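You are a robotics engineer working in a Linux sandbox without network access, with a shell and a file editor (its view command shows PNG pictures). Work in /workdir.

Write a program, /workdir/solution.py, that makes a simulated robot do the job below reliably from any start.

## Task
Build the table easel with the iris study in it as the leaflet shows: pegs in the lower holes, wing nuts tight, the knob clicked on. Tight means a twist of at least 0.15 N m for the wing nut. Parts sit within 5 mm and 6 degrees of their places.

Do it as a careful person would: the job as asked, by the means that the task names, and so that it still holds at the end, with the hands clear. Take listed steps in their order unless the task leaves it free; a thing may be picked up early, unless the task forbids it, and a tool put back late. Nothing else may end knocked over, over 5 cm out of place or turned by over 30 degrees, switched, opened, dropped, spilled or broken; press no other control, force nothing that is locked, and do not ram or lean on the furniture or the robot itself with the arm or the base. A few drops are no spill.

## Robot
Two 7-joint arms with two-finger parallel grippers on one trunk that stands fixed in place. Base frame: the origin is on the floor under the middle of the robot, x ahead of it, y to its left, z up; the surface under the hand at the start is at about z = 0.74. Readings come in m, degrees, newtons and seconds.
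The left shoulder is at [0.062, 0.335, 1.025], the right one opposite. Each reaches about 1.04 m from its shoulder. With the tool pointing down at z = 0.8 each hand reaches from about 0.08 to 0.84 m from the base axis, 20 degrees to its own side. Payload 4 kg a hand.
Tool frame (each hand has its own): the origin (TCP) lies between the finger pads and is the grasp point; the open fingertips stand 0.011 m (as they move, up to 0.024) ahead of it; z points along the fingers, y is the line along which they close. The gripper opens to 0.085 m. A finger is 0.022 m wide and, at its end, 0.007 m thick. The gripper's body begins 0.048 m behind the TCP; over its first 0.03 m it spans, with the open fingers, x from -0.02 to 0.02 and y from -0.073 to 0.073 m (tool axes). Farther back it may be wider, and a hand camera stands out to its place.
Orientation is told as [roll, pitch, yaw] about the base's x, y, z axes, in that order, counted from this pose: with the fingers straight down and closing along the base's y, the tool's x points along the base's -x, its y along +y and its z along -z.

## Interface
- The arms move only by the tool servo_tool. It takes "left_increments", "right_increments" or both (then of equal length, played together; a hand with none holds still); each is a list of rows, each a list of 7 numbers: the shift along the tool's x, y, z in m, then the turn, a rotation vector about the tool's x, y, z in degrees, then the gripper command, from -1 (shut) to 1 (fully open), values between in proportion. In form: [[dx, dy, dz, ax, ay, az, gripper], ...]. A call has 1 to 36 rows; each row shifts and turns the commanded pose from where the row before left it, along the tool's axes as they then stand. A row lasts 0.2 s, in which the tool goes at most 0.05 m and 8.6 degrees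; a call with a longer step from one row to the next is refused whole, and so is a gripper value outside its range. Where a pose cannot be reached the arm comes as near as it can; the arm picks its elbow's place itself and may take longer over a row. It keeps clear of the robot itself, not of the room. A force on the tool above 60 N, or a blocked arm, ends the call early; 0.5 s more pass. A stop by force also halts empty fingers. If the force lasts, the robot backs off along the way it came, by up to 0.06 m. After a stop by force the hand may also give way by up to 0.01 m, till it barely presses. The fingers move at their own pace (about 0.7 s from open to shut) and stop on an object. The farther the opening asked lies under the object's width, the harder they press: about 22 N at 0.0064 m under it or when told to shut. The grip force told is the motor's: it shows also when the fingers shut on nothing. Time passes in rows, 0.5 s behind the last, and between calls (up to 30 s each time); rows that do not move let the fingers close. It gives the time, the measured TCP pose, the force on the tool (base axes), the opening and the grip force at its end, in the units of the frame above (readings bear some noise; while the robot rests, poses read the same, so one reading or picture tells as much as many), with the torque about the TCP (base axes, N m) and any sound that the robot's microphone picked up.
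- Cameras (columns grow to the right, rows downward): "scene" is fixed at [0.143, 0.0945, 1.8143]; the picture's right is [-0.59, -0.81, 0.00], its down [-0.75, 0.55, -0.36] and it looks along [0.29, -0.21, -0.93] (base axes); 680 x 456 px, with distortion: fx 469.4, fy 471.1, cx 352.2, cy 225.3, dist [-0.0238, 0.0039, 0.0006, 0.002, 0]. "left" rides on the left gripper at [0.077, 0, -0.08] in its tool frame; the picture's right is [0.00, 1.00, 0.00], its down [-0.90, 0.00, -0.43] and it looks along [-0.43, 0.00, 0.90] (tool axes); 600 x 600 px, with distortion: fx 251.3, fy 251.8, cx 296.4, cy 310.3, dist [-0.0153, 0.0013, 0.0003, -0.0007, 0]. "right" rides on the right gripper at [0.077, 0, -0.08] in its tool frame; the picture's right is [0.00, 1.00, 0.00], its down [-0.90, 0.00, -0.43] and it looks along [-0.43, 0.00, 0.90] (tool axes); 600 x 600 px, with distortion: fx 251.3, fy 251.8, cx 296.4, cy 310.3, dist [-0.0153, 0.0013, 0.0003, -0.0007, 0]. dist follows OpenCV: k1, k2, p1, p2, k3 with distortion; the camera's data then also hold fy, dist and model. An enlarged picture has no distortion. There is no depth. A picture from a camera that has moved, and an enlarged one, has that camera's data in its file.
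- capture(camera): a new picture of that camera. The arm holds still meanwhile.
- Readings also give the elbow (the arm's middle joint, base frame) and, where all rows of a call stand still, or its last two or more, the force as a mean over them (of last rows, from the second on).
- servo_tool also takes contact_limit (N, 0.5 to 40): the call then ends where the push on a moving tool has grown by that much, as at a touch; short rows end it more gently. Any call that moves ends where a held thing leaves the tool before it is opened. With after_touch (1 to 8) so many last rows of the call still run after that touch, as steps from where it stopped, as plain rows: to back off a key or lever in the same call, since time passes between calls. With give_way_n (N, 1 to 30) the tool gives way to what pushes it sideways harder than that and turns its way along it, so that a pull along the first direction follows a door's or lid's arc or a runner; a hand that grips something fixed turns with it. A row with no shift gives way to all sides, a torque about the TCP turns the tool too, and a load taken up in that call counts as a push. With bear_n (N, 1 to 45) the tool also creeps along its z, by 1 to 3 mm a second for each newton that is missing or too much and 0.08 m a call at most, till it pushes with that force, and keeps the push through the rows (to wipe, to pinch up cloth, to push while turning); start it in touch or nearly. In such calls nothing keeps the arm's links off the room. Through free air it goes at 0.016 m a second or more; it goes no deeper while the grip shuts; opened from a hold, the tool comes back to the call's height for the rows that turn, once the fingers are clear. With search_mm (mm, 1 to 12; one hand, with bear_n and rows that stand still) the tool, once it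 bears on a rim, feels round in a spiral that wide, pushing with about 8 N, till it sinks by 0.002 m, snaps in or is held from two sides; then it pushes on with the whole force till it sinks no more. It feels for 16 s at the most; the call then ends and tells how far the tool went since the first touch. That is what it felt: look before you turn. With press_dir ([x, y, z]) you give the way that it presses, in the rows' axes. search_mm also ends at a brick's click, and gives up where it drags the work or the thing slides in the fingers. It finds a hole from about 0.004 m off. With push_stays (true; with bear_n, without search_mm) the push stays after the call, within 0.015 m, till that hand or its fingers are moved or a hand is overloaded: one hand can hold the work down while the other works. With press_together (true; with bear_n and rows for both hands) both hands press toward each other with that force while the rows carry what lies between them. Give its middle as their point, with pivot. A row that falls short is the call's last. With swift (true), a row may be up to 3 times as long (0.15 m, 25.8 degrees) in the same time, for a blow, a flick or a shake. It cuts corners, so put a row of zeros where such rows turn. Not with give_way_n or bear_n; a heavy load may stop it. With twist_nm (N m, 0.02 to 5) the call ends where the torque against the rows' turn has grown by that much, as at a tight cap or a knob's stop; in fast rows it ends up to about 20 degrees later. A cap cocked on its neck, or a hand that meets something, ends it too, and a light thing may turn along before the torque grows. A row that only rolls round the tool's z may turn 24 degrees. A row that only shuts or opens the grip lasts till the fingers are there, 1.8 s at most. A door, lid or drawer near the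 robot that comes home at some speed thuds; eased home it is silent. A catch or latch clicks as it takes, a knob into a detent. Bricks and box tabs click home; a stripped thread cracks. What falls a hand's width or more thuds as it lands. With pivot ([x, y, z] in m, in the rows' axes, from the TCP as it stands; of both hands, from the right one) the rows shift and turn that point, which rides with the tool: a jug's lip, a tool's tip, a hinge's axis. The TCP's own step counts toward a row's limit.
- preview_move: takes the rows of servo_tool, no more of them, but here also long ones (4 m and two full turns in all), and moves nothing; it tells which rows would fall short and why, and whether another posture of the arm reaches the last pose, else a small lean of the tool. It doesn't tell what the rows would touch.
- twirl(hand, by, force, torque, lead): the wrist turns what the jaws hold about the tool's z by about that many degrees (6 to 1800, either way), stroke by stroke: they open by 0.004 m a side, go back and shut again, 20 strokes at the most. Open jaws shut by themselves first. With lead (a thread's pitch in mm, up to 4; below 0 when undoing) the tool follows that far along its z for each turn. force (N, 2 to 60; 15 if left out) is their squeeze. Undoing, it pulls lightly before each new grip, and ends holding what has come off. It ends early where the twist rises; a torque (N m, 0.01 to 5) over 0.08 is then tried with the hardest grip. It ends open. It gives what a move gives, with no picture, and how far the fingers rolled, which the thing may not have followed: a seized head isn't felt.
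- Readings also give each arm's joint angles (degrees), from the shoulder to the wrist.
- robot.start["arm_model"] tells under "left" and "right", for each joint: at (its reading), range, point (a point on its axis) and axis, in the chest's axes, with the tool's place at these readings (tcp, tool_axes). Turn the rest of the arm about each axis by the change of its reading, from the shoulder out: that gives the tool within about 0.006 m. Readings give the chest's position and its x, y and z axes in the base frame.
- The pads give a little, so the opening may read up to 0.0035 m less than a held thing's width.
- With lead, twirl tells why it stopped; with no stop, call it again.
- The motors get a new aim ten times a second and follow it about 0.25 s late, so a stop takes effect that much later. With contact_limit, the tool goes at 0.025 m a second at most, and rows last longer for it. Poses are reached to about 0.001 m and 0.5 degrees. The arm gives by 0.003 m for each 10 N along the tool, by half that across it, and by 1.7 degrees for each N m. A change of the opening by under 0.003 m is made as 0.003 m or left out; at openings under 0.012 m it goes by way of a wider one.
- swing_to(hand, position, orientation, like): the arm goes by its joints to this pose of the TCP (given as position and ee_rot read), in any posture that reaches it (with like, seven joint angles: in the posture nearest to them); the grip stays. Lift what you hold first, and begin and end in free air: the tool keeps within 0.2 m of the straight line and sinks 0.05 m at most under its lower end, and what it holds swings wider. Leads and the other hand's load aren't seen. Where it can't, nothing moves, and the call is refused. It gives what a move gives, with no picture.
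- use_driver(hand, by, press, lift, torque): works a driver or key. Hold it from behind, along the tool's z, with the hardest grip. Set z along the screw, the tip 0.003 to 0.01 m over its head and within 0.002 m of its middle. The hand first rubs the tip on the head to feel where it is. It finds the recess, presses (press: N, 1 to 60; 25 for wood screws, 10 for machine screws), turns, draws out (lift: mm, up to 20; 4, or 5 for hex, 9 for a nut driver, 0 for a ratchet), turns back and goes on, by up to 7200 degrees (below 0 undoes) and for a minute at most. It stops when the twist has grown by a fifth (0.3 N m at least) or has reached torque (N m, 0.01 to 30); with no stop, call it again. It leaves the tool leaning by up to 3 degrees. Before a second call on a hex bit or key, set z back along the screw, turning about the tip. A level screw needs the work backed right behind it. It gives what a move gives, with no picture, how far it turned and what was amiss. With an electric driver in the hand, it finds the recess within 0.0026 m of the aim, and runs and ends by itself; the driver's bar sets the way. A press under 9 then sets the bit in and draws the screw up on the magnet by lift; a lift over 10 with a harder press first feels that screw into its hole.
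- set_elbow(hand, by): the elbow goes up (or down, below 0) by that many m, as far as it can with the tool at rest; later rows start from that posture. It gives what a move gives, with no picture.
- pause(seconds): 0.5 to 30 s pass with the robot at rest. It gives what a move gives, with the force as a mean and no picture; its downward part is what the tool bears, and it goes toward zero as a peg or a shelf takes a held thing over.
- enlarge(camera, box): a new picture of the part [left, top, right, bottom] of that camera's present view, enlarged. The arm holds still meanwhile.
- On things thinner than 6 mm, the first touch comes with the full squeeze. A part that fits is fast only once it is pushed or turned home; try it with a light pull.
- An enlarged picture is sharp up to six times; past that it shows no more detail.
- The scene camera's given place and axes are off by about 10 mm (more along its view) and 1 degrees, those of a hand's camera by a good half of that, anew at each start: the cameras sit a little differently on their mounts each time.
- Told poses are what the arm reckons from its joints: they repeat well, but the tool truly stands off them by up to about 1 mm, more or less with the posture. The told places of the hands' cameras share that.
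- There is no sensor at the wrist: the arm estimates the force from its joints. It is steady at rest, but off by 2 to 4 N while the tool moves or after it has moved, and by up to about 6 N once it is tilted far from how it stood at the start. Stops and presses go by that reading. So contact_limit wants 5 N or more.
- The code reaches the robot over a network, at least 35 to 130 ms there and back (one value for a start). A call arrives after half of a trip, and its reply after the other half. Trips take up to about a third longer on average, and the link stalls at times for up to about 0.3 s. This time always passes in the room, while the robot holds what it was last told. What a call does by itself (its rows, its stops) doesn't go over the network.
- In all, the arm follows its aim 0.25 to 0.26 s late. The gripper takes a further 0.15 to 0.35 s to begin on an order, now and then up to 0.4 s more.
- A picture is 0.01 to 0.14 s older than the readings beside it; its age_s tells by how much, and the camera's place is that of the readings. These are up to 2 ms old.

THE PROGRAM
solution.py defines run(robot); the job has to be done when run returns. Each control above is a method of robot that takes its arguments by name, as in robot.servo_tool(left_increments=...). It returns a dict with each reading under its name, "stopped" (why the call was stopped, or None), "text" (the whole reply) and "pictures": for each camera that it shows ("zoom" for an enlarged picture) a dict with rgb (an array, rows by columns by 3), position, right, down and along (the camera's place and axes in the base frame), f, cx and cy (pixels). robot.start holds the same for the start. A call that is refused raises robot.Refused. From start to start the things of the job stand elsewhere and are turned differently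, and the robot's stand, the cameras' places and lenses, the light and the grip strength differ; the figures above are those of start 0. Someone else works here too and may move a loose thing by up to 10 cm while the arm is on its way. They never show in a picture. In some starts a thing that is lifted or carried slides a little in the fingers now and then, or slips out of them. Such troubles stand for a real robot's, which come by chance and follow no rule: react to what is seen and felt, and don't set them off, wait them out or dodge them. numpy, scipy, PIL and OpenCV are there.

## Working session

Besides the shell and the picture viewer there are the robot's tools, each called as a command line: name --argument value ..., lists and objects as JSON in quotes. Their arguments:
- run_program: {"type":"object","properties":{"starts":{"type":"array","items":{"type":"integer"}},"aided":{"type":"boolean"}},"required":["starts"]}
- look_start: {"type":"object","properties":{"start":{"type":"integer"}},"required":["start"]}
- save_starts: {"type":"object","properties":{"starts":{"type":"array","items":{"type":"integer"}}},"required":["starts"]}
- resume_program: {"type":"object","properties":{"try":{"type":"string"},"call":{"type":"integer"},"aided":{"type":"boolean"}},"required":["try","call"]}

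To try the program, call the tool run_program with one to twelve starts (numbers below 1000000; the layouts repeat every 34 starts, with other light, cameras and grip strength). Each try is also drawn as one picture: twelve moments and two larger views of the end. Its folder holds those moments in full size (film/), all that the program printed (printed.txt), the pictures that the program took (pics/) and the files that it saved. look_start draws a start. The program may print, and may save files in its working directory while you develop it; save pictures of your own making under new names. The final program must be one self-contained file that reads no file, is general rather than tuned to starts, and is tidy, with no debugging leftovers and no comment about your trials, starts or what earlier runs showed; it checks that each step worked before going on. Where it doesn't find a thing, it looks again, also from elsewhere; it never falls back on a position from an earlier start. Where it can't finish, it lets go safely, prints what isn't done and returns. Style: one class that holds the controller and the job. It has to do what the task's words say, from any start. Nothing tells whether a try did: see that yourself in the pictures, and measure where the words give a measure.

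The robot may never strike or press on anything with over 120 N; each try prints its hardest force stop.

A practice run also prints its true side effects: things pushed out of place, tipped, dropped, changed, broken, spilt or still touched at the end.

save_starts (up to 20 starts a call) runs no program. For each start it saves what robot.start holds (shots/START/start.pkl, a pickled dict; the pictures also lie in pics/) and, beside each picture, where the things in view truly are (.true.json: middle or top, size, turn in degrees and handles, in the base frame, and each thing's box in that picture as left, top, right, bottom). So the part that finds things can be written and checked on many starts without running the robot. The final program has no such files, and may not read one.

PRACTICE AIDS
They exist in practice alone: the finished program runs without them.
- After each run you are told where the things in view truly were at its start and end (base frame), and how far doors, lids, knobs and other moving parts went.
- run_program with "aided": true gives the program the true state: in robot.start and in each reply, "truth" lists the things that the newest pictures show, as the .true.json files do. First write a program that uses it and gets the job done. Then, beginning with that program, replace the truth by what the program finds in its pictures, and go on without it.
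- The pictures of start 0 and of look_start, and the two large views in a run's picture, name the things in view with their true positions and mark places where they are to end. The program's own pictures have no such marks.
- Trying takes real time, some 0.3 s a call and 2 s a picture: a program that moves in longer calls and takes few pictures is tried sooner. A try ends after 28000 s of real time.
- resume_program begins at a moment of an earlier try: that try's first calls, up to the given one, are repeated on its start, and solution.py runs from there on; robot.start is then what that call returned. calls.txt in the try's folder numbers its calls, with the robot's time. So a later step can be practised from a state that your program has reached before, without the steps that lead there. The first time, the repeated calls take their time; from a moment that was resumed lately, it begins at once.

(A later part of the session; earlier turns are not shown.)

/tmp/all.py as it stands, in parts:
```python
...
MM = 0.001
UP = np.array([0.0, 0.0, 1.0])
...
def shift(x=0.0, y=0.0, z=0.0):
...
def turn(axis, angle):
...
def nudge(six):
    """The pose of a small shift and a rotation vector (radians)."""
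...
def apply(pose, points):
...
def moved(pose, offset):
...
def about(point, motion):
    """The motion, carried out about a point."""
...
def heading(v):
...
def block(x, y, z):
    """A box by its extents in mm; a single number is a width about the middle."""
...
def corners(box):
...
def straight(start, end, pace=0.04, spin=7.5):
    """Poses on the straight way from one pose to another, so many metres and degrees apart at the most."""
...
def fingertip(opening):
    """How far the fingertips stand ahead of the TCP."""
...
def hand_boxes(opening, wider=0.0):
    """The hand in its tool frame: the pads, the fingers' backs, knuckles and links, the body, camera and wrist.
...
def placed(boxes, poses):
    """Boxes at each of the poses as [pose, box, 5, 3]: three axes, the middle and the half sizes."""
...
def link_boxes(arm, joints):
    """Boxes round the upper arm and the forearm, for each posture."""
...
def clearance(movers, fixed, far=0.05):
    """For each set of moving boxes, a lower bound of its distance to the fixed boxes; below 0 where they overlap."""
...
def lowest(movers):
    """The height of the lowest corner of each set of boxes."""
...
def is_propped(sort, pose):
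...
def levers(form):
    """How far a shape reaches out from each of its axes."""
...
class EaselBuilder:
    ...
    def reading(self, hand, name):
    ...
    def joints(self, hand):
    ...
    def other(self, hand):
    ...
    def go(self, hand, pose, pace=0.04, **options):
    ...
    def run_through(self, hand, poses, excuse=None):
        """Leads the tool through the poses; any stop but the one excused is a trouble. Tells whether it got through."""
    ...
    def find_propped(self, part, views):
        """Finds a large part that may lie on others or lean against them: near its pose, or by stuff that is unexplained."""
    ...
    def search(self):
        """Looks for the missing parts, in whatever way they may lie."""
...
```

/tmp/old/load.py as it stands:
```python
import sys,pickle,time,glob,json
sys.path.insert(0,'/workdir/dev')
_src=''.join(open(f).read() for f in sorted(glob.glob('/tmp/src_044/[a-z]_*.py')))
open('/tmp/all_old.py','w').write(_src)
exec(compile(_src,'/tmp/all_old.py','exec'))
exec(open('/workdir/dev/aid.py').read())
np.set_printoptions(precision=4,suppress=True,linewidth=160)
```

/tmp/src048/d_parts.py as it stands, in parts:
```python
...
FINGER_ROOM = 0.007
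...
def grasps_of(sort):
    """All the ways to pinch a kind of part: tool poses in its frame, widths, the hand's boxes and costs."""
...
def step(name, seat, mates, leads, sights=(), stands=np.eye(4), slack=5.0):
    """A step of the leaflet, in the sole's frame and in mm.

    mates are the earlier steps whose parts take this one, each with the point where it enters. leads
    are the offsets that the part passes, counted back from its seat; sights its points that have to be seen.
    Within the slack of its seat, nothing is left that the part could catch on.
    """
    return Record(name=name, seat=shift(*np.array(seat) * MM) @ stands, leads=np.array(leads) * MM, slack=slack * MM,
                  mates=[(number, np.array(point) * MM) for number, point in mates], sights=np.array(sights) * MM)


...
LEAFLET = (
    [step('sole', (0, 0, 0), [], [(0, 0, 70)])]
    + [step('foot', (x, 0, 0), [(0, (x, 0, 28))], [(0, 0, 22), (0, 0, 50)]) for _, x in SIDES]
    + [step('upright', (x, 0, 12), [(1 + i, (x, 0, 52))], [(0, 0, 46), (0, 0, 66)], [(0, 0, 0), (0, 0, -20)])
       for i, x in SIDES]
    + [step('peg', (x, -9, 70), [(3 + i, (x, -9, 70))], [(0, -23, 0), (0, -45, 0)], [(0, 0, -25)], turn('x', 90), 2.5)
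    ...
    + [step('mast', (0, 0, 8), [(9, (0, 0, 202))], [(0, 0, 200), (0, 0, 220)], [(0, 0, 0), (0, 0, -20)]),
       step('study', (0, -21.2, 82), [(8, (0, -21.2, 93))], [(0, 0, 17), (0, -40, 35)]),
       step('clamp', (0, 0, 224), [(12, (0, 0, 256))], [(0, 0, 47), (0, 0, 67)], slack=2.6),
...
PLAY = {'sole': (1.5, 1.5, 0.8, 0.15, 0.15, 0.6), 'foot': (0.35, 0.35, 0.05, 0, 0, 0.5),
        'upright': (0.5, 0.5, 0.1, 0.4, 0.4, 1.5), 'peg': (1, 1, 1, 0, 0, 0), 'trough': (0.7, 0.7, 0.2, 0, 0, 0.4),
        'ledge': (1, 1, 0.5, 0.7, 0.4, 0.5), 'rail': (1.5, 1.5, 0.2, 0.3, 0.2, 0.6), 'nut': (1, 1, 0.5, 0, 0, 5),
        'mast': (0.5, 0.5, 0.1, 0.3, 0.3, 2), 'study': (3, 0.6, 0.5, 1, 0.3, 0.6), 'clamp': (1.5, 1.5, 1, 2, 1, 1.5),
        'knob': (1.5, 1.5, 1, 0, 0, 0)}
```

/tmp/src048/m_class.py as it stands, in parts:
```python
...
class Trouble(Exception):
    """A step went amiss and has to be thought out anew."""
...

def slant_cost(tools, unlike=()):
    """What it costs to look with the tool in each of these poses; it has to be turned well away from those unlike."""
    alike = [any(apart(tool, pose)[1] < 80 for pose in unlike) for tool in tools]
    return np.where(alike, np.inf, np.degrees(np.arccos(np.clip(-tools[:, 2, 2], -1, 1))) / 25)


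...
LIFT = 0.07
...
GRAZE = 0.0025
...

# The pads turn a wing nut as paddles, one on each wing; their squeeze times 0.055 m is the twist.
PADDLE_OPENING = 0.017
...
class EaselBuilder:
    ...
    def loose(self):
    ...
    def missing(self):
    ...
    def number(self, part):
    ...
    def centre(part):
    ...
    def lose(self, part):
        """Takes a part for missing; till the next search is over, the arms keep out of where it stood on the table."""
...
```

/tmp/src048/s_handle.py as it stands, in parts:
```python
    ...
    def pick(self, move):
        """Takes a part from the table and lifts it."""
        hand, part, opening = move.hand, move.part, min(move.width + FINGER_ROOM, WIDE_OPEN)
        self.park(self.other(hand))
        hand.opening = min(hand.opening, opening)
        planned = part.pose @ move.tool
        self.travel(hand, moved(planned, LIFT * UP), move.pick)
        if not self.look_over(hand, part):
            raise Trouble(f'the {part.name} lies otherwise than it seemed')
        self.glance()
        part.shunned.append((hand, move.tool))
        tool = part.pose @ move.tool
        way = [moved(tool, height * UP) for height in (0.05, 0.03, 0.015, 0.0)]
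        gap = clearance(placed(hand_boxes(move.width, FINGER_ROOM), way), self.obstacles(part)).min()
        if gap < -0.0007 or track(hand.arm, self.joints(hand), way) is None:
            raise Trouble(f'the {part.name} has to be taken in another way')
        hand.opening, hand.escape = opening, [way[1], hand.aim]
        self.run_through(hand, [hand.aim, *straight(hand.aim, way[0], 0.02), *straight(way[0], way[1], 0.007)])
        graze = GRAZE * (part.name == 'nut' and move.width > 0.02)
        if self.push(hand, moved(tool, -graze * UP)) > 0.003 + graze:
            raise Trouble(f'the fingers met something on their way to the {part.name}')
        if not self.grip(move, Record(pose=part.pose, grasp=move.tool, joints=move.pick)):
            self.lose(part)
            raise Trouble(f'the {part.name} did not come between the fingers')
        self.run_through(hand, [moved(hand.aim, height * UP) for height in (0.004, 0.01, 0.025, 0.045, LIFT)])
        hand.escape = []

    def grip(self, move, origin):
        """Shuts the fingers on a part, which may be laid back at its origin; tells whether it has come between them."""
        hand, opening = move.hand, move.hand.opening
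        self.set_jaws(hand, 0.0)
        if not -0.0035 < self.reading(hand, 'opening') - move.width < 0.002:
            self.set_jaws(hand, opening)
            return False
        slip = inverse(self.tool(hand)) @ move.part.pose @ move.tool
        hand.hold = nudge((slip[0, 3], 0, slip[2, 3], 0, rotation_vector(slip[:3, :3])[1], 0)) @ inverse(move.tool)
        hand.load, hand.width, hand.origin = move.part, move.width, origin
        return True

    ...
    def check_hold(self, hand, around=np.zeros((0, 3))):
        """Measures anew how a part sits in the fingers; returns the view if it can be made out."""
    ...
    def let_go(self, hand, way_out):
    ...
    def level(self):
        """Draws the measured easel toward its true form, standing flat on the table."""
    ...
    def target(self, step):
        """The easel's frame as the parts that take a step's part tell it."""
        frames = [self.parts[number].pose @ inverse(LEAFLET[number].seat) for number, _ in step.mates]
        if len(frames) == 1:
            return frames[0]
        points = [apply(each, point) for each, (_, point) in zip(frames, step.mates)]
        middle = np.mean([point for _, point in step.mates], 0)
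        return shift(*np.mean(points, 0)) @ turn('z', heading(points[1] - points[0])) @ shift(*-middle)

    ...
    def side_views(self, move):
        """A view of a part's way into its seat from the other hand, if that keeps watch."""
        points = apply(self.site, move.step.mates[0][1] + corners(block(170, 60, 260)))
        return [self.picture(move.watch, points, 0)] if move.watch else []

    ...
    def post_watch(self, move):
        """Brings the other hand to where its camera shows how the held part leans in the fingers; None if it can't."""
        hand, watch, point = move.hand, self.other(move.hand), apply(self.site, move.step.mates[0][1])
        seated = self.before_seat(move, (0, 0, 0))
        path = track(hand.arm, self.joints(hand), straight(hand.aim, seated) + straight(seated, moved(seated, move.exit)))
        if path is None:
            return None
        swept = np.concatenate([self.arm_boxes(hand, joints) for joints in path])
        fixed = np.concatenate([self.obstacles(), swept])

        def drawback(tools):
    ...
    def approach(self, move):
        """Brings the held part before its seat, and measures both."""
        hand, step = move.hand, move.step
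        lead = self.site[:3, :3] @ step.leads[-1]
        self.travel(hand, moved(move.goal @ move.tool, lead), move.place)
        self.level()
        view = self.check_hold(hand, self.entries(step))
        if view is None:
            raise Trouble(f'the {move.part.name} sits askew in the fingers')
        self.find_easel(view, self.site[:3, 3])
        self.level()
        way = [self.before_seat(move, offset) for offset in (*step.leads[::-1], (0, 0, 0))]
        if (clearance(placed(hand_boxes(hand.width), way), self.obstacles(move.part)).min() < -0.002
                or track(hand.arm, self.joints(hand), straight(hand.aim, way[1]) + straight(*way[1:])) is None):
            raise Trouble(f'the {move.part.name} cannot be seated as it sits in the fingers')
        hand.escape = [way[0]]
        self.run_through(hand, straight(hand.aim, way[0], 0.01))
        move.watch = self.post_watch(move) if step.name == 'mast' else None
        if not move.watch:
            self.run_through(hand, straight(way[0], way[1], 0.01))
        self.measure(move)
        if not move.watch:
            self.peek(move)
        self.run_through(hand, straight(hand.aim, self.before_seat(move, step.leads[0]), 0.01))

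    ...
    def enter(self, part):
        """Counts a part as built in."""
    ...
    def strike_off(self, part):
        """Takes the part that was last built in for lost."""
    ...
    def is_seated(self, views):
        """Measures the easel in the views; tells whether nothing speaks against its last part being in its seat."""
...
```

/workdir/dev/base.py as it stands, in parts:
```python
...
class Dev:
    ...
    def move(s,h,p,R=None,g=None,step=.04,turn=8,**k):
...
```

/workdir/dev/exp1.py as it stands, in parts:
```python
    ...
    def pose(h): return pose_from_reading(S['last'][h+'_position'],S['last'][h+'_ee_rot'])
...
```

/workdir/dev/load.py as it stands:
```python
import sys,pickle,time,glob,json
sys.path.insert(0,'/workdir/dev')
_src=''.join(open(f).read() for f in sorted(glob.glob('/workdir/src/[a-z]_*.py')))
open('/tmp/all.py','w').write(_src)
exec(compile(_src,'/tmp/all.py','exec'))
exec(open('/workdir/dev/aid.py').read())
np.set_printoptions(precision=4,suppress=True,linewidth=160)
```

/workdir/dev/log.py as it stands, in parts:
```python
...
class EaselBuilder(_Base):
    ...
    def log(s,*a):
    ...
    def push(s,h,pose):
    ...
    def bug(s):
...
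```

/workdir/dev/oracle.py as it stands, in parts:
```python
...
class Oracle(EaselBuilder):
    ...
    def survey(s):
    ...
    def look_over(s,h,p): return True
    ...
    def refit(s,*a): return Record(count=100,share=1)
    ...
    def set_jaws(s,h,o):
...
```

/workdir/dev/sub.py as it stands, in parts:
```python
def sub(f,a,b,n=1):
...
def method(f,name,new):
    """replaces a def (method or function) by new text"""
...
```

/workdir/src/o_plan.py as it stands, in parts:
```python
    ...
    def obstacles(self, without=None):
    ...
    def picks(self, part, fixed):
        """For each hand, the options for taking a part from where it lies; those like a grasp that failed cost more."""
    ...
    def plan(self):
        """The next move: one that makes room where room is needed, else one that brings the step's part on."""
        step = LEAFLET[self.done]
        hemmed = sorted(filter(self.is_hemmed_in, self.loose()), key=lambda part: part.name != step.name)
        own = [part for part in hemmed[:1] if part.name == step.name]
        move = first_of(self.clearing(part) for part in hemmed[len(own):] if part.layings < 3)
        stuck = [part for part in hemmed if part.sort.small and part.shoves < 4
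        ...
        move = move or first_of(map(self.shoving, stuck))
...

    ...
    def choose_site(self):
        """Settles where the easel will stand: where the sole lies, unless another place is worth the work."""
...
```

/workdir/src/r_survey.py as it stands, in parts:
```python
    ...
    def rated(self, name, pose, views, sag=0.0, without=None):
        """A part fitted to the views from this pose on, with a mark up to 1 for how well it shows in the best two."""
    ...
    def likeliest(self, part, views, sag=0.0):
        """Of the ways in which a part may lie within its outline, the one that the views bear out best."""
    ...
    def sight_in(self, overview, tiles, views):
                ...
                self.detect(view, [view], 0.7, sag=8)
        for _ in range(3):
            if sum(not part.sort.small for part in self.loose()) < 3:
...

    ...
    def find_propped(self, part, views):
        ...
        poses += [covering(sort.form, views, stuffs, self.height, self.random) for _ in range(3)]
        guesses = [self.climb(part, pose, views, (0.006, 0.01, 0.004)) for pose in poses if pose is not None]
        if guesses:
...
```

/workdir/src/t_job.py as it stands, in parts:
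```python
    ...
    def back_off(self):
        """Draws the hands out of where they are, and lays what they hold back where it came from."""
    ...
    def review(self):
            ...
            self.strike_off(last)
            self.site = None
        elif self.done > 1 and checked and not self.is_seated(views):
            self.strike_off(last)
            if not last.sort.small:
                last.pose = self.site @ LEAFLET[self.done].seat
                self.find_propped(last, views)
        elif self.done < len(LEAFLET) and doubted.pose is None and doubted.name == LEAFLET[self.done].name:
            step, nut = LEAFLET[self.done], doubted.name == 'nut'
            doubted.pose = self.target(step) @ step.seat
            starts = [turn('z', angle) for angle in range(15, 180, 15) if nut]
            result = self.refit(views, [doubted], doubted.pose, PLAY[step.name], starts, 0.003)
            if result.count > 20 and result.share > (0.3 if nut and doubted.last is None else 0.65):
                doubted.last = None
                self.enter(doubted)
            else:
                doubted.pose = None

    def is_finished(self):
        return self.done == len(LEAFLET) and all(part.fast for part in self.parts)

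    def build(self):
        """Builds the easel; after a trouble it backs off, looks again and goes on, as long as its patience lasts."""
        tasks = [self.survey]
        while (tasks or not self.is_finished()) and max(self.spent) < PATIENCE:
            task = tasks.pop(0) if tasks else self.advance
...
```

```bash
cd /workdir; cat > /tmp/p5.py <<'EOF'
exec(open('/workdir/dev/sub.py').read())
method('src/r_survey.py','climb','''
    def climb(self, part, pose, views, tries=0):
        """A missing part's best fit to the views from this pose on, and from so many poses round it."""
        form = part.sort.form
        best = self.rated(part.name, self.likeliest(Record(name=part.name, sort=part.sort, pose=pose), views).pose, views)
        for start in range(tries):
            if best.share < 0.85:
                jolt = about(form.middle, nudge(self.random.normal(0, 0.004, 6) / (1, 1, 1, *levers(form))))
                guess = self.rated(part.name, (pose if start % 3 else best.pose) @ jolt, views)
                best = max(best, guess, key=lambda guess: guess.score)
        return best
''')
sub('src/r_survey.py',"        guesses = [self.climb(part, pose, views, (0.006, 0.01, 0.004)) for pose in poses if pose is not None]","        guesses = [self.climb(part, pose, views, tries) for pose, tries in zip(poses, (120, 20, 20, 20)) if pose is not None]")
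EOF
python3 /tmp/p5.py; sed -i 's/range(3):/range(6):/' /tmp/t7.py; export OMP_NUM_THREADS=1; (python3 dev/proptest.py 0,4,1,2,5 > /tmp/a.txt 2>&1 & (python3 /tmp/t7.py; python3 dev/proptest.py 6,3) > /tmp/b.txt 2>&1; wait); cat /tmp/a.txt /tmp/b.txt | grep -v "^\[(\|^study"
```

```text
time 1.908280849456787
   [0.4939 0.0638 0.7571] [-0.0016  0.6166 -0.7873] 0.92 0.92 279 True
time 3.4563510417938232
   [0.6667 0.2065 0.773 ] [ 0.7097 -0.0406  0.7033] 0.72 0.89 321 True
time 2.6556999683380127
   [ 0.8992 -0.1843  0.7573] [ 0.0952 -0.0014  0.9955] 0.95 0.92 532 True
time 3.142072916030884
   [0.5923 0.2023 0.755 ] [-1.  0. -0.] 0.83 0.88 253 False
time 5.1011574268341064
   [0.5012 0.0015 0.7741] [ 0.1335 -0.9402 -0.3133] 0.9 0.77 201 True
13 None
0.680786686838124
0.6547263681592039
time 4.867763519287109
   [ -1.1579 -20.0705 160.8882] [0.1084 0.0207 0.9939] 0.92 True 0.96 118 True
time 4.002735614776611
   [ -1.1579 -20.0705 160.8882] [0.1084 0.0207 0.9939] 0.92 True 0.96 118 True
time 2.5638272762298584
   [ -1.1581 -20.0704 160.8882] [0.1084 0.0207 0.9939] 0.92 True 0.96 118 True
time 3.550572633743286
   [ -1.1579 -20.0704 160.8883] [0.1084 0.0207 0.9939] 0.92 True 0.96 118 True
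time 3.3127851486206055
   [ -1.1581 -20.0704 160.8882] [0.1084 0.0207 0.9939] 0.92 True 0.96 118 True
time 3.370696544647217
   [ -1.158  -20.0704 160.8881] [0.1084 0.0207 0.9939] 0.92 True 0.96 118 True
time 2.720935106277466
   [ 0.4816 -0.3057  0.7554] [-0.0014 -0.9972 -0.0743] 0.93 0.88 244 True
time 2.600417375564575
   [ 0.444  -0.0103  0.755 ] [1. 0. 0.] 0.87 0.93 266 False
```

```bash
cd /workdir; cat > /tmp/p6.py <<'EOF'
exec(open('/workdir/dev/sub.py').read())
s=open('/workdir/src/t_job.py').read()
a=s.index('            self.site = None\n        elif self.done > 1'); b=s.index('    def is_finished')
s=s[:a]+'''            self.site = None
            return
        if self.done > 1 and checked and not self.is_seated(views):
            self.strike_off(last)
            doubted = last
        if self.done < len(LEAFLET) and doubted.pose is None and doubted.name == LEAFLET[self.done].name:
            self.look_in_seat(doubted, views)

    def look_in_seat(self, part, views):
        """Looks for a missing part in its seat, where it counts as built in, and then askew near it."""
        step, nut = LEAFLET[self.done], part.name == 'nut'
        part.pose = seat = self.target(step) @ step.seat
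        result = self.refit(views, [part], seat, PLAY[step.name], [turn('z', a) for a in range(15, 180, 15) if nut], 0.003)
        if (result.count > 20 and result.share > (0.3 if nut and part.last is None else 0.65)
                and np.linalg.norm((part.pose - seat)[:2, 3]) < 0.005):
            part.last = None
            self.enter(part)
        elif part.sort.small:
            part.pose = None
        else:
            part.pose = seat
            self.find_propped(part, views)

'''+s[b:]
open('/workdir/src/t_job.py','w').write(s)
sub('src/o_plan.py',"key=lambda part: part.name != step.name)\n        own","\n                        key=lambda part: (part.name != step.name, not is_propped(part.sort, part.pose)))\n        own")
sub('src/o_plan.py',"self.loose()), \n","self.loose()),\n")
sub('src/d_parts.py',"step('study', (0, -21.2, 82), [(8, (0, -21.2, 93))],","step('study', (0, -21.2, 82), [(8, (x, -21.2, 93)) for x in (-50, 50)],")
sub('src/d_parts.py',"""mates=[(number, np.array(point) * MM) for number, point in mates], sights=np.array(sights) * MM)""",
"""mates=[(number, np.array(point) * MM) for number, point in mates], sights=np.array(sights) * MM,
                  mouth=np.mean([point for _, point in mates] or [seat], 0) * MM)""")
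sub('src/s_handle.py',"""        middle = np.mean([point for _, point in step.mates], 0)
        return shift(*np.mean(points, 0)) @ turn('z', heading(points[1] - points[0])) @ shift(*-middle)""",
"""        return shift(*np.mean(points, 0)) @ turn('z', heading(points[1] - points[0])) @ shift(*-step.mouth)""")
sub('src/s_handle.py',"move.step.mates[0][1] + corners(block(170","move.step.mouth + corners(block(170")
sub('src/s_handle.py',"self.other(move.hand), apply(self.site, move.step.mates[0][1])","self.other(move.hand), apply(self.site, move.step.mouth)")
sub('src/s_handle.py',"if step.name == 'mast' else None","if step.name in ('mast', 'study') else None")
sub('src/s_handle.py','''        self.glance()
        part.shunned.append((hand, move.tool))
        tool = part.pose @ move.tool
''','''        by_wings = part.name == 'nut' and move.width > 0.02
        if by_wings and abs(part.pose[2, 2]) < 0.2:
            self.level_wings(move)
        self.glance()
        part.shunned.append((hand, move.tool))
        tool = part.pose @ move.tool
''')
sub('src/s_handle.py',"""        graze = GRAZE * (part.name == 'nut' and move.width > 0.02)
        if self.push(hand, moved(tool, -graze * UP)) > 0.003 + graze:""","""        if self.push(hand, moved(tool, -GRAZE * by_wings * UP)) > 0.003 + GRAZE * by_wings:""")
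sub('src/s_handle.py','''    def grip(self, move, origin):''','''    def level_wings(self, move):
        """Lowers a fingertip over each wing of a nut that lies on its side, so that it rolls till they are level."""
        hand, above = move.hand, move.hand.aim
        gauge = move.part.pose @ move.tool @ shift(0, 0, fingertip(move.width) - fingertip(WING_GAUGE))
        gauge = moved(gauge, (self.height + WING_HEIGHT - lowest(placed(hand_boxes(WING_GAUGE), gauge))[0]) * UP)
        hand.opening, hand.escape = WING_GAUGE, [above]
        self.run_through(hand, [above, *straight(above, moved(gauge, 0.012 * UP), 0.015)])
        self.push(hand, gauge)
        self.run_through(hand, [moved(gauge, height * MM * UP) for height in (0, 0, 2, 5, 12, 30)] + [above])
        hand.escape = []
        self.set_jaws(hand, move.width + FINGER_ROOM)
        if not self.look_over(hand, move.part):
            raise Trouble('the nut has tipped over')

    def grip(self, move, origin):''')
sub('src/s_handle.py','''        self.set_jaws(hand, 0.0)
        if not -0.0035 < self.reading(hand, 'opening') - move.width < 0.002:
            self.set_jaws(hand, opening)
            return False
''','''        for squeeze in (0.005, 1) if move.part.name == 'nut' and move.width > 0.02 else (1,):
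            self.set_jaws(hand, move.width - squeeze)
            if not -0.0035 < self.reading(hand, 'opening') - move.width < 0.002:
                self.set_jaws(hand, opening)
                return False
''')
sub('src/m_class.py','''# The pads turn a wing nut as paddles''','''# Fingertips at this opening and this height over the table level the wings of a nut that lies on its side.
WING_GAUGE = 0.019
WING_HEIGHT = 0.0085

# The pads turn a wing nut as paddles''')
EOF
python3 /tmp/p6.py
cat > dev/nutlab.py <<'EOF'

_Logged=EaselBuilder
class EaselBuilder(_Logged):
    def rated(s,name,pose,views,sag=0.,without=None):
        if name=='nut':
            A=s.adjust
            def adj(*a,**k):
                r=A(*a,**k); s._r=r; return r
            s.adjust=adj
            g=super().rated(name,pose,views,sag,without); del s.adjust
            g.roll=float(np.degrees(np.arcsin(s._r.poses[id(g)][2,0]))); return g
        return super().rated(name,pose,views,sag,without)
    def likeliest(s,p,views,sag=0.):
        g=super().likeliest(p,views,sag)
        if p.name=='nut': s.rolls.append(round(g.roll))
        return g
    def level_wings(s,m):
        if s.variant: super().level_wings(m)
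    def grip(s,m,o):
        ok=super().grip(m,o); s.log('GRIP lev',int(s.variant),'lean',s.lean,'pitched',int(abs(m.part.pose[2,2])>.2),'rolls',s.rolls,'ok',int(ok),'open',float(s.reading(m.hand,'opening'))*1000); return ok
    def cycle(s,p,rng):
        fixed=s.obstacles(p); G=grasps_of(p.sort); c=[]
        for k in s.picks(p,fixed):
            for i in range(len(k.index)):
                T=p.pose@G.tool[k.index[i]]; w=G.width[k.index[i]]
                if (w>.02 or p.pose[2,2]>.9) and k.cost[i,0]<3 and clearance(link_boxes(k.hand.arm,k.joints[i,:1])[:,1:],fixed).min()>.04:
                    c.append((np.abs(k.joints[i,0]-s.joints(k.hand)).max()/200+rng.uniform()*1.5+.3*G.cost[k.index[i]],Record(part=p,hand=k.hand,tool=G.tool[k.index[i]],width=w,pick=k.joints[i,0]),T))
        if not c: s.log('NO GRASP'); return False
        _,m,T=min(c,key=lambda e:e[0]); s.lean=round(np.degrees(np.arccos(-T[2,2]))); s.rolls=[]; s.variant=rng.random()<.5; p.shunned=[]
        s.pick(m); h=m.hand; ok=s.check_hold(h); s.log('HELD',ok is not None,float(s.reading(h,'opening'))*1000)
        if m.width>.02:
            to=about(s.centre(p),nudge([0,0,0,*(p.pose[:3,2]*rng.uniform(-.3,.3))]))@moved(h.aim,-(LIFT-.006)*UP)
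            to=moved(to,(apply(h.aim,(0,0,0))-to[:3,3])*(1,1,0)*0); c0=apply(to@h.hold,p.sort.form.middle); to=moved(to,(s.centre(p)-c0)*(1,1,0))
            to=moved(to,(s.height+.002-lowest(placed(hand_boxes(h.width),to))[0])*UP)
        else: to=moved(h.aim,-.03*UP)@turn('y',30)
        s.go(h,to,.02); s.let_go(h,LIFT*UP); s.lose(p); return True
    def glance(s): pass
    def build(s):
        rng=np.random.default_rng(int(s.scene.told[0,3]*1e4)%1000); s.rolls=[]
        try:
            s.spent[0]=1; s.survey(); s.choose_site(); t0=time.time()
            for i in range(22):
                p=s.parts[10+(i//6)%2]
                if time.time()-t0>700: break
                try:
                    if any(q.last is not None for q in s.missing()): s.search()
                    p=p if p.pose is not None else s.parts[21-s.number(p)]
                    if p.pose is not None and not s.cycle(p,rng): s.cycle(s.parts[21-s.number(p)],rng)
                except Trouble as e:
                    s.log('TROUBLE',e)
                    try: s.back_off()
                    except Trouble as e: s.log('TROUBLE2',e)
                except Quit: raise
                except Exception: s.bug()
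        except Quit: pass
EOF
export OMP_NUM_THREADS=1; ./build.sh dev/aid.py dev/log.py; python3 dev/smoke.py 3 | tail -3; python3 dev/oracle.py 8,11 | uniq | tail; ./build.sh dev/aid.py dev/log.py dev/nutlab.py; python3 dev/smoke.py 3 | tail -3
```

```text
3343 solution.py
[0 #0]   LOSE rail verify
[0 #0]   LOSE study verify
the sole is not where it was
With 0 parts in place: the foot did not come between the fingers.
With 0 parts in place: 'types.SimpleNamespace' object has no attribute 'maps'.
Not done: sole, foot, foot, upright, upright, peg, peg, trough, ledge, rail, nut, nut, mast, study, clamp, knob.
== 8 site [0.56 0.08] -150 t=28 calls=10 swings=1 short=0 cpu=11 foot>:l0.9
With 0 parts in place: the foot did not come between the fingers.
With 0 parts in place: 'types.SimpleNamespace' object has no attribute 'maps'.
Not done: sole, foot, foot, upright, upright, peg, peg, trough, ledge, rail, nut, nut, mast, study, clamp, knob.
== 11 site [0.56 0.  ] -120 t=26 calls=10 swings=0 short=0 cpu=9 foot>:l1.3
3398 solution.py
[0 #0]   LOSE rail verify
[0 #0]   LOSE study verify
the sole is not where it was
```

```bash
cd /workdir; grep -n "set_jaws\|def search\|def review\|def look_over\|def picture\|def detect\|def grip" -A3 dev/oracle.py | head -50
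```

```text
46:    def picture(s,hand,points=None,margin=12): s.robot.t+=.2; return Record(tool=s.tool(hand) if hand else None,hand=hand)
47:    def look_over(s,h,p): return True
48-    def glance(s): pass
49-    def check_hold(s,h,around=None): return Record()
50-    def refit(s,*a): return Record(count=100,share=1)
--
54:    def review(s): s.unsure=None
55-    meas=0
56-    def pick(s,m):
57-        s.log.append(f"{m.part.name}{'' if m.step else '>'}:{m.hand.name[0]}{m.cost:.1f}")
--
60:    def grip(s,m,o): s.m=m; return super().grip(m,o)
61-    def hand_over(s,m):
62-        m.giving.step=None; s.log.append(f'HAND{m.cost:.1f}'); super().hand_over(m)
63-        if s.verbose: print('   taker',tdesc(m.hand.aim),'lays',tdesc(m.goal@m.tool))
--
68:    def set_jaws(s,h,o):
69:        if s.other(h).load is not None and o: return super().set_jaws(h,o)
70-        s.robot.wh=h.name; s.robot.width=s.m.width if o==0 and sys._getframe(1).f_code.co_name=='grip' else 0
71:        super().set_jaws(h,o)
72-    def tighten(s,n): s.robot.rolled=0; super().tighten(n); s.robot.rolled=0
73-    def peek(s,m):
74-        k=np.linalg.eigvalsh(s.insight(m,m.hand.aim)); n=s.meas; super().peek(m); s.log[-1]+='*'*(s.meas-n)
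```

```bash
cd /workdir; python3 - <<'EOF'
exec(open('/workdir/dev/sub.py').read())
sub('src/s_handle.py','''        for squeeze in (0.005, 1) if move.part.name == 'nut' and move.width > 0.02 else (1,):
            self.set_jaws(hand, move.width - squeeze)
''','''        for asked in (move.width - 0.005, 0.0) if is_by_wings(move) else (0.0,):
            self.set_jaws(hand, asked)
''')
sub('src/s_handle.py','''        by_wings = part.name == 'nut' and move.width > 0.02
        if by_wings and abs''','''        if is_by_wings(move) and abs''')
sub('src/s_handle.py',"""        if self.push(hand, moved(tool, -GRAZE * by_wings * UP)) > 0.003 + GRAZE * by_wings:""","""        graze = GRAZE * is_by_wings(move)
        if self.push(hand, moved(tool, -graze * UP)) > 0.003 + graze:""")
sub('src/m_class.py','''def slant_cost(''','''def is_by_wings(move):
    return move.part.name == 'nut' and move.width > 0.02


def slant_cost(''')
sub('dev/oracle.py',"if o==0 and sys._getframe(1).f_code.co_name=='grip' else 0","if sys._getframe(1).f_code.co_name=='grip' and o<s.m.width else 0")
EOF
export OMP_NUM_THREADS=1; ./build.sh dev/aid.py dev/log.py; python3 dev/oracle.py 8,11 | uniq | tail; ./build.sh dev/aid.py dev/log.py dev/nutlab.py; python3 dev/smoke.py 3 | tail -3
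```

```text
3347 solution.py
The easel is built.
== 8 site [0.56 0.08] -150 t=1127 calls=529 swings=33 short=0 cpu=24 foot>:l0.9 upright>:l3.4 clamp>:r1.3 sole>:l4.1 sole:l0.6 foot:l0.9 foot:r3.6* upright:l1.7 upright>:r3.9 upright:l3.2 peg:l4.2 peg:r4.6 trough:l0.6* rail>:r3.4 ledge>:r8.4 ledge:r4.1* rail:r1.2* nut>:r3.7 nut:l0.7* P6 P8 nut>:r4.4 nut>:r2.5 nut:l0.7* P6 P8 mast:l2.0 W0.93/0.29/0.5s study:l2.3 W0.88/0.39/0.3s clamp:l1.6* knob:l1.4 P8 P8
The easel is built.
== 11 site [ 0.56 -0.  ] -120 t=1103 calls=517 swings=40 short=0 cpu=23 foot>:l1.3 nut>:r1.8 knob>:r2.5 nut~:l6.7 sole:l0.7 foot:r1.4 foot:l2.4 upright>:r2.7 upright:l2.7 upright>:l2.7 upright:r1.5 peg:l3.6 peg:l3.8 trough:l0.6* ledge>:r5.2 ledge:l4.7* rail:r1.5* nut:l1.0* P6 P8 nut>:r7.2 nut>:r1.7 nut:r0.6* P6 P8 mast:l4.0 W0.88/0.22/0.5s study:l1.4 W0.77/0.24/0.3s clamp:l1.1* knob:r1.4 P6 P8
3402 solution.py
[0 #0]   LOSE rail verify
[0 #0]   LOSE study verify
the sole is not where it was
```

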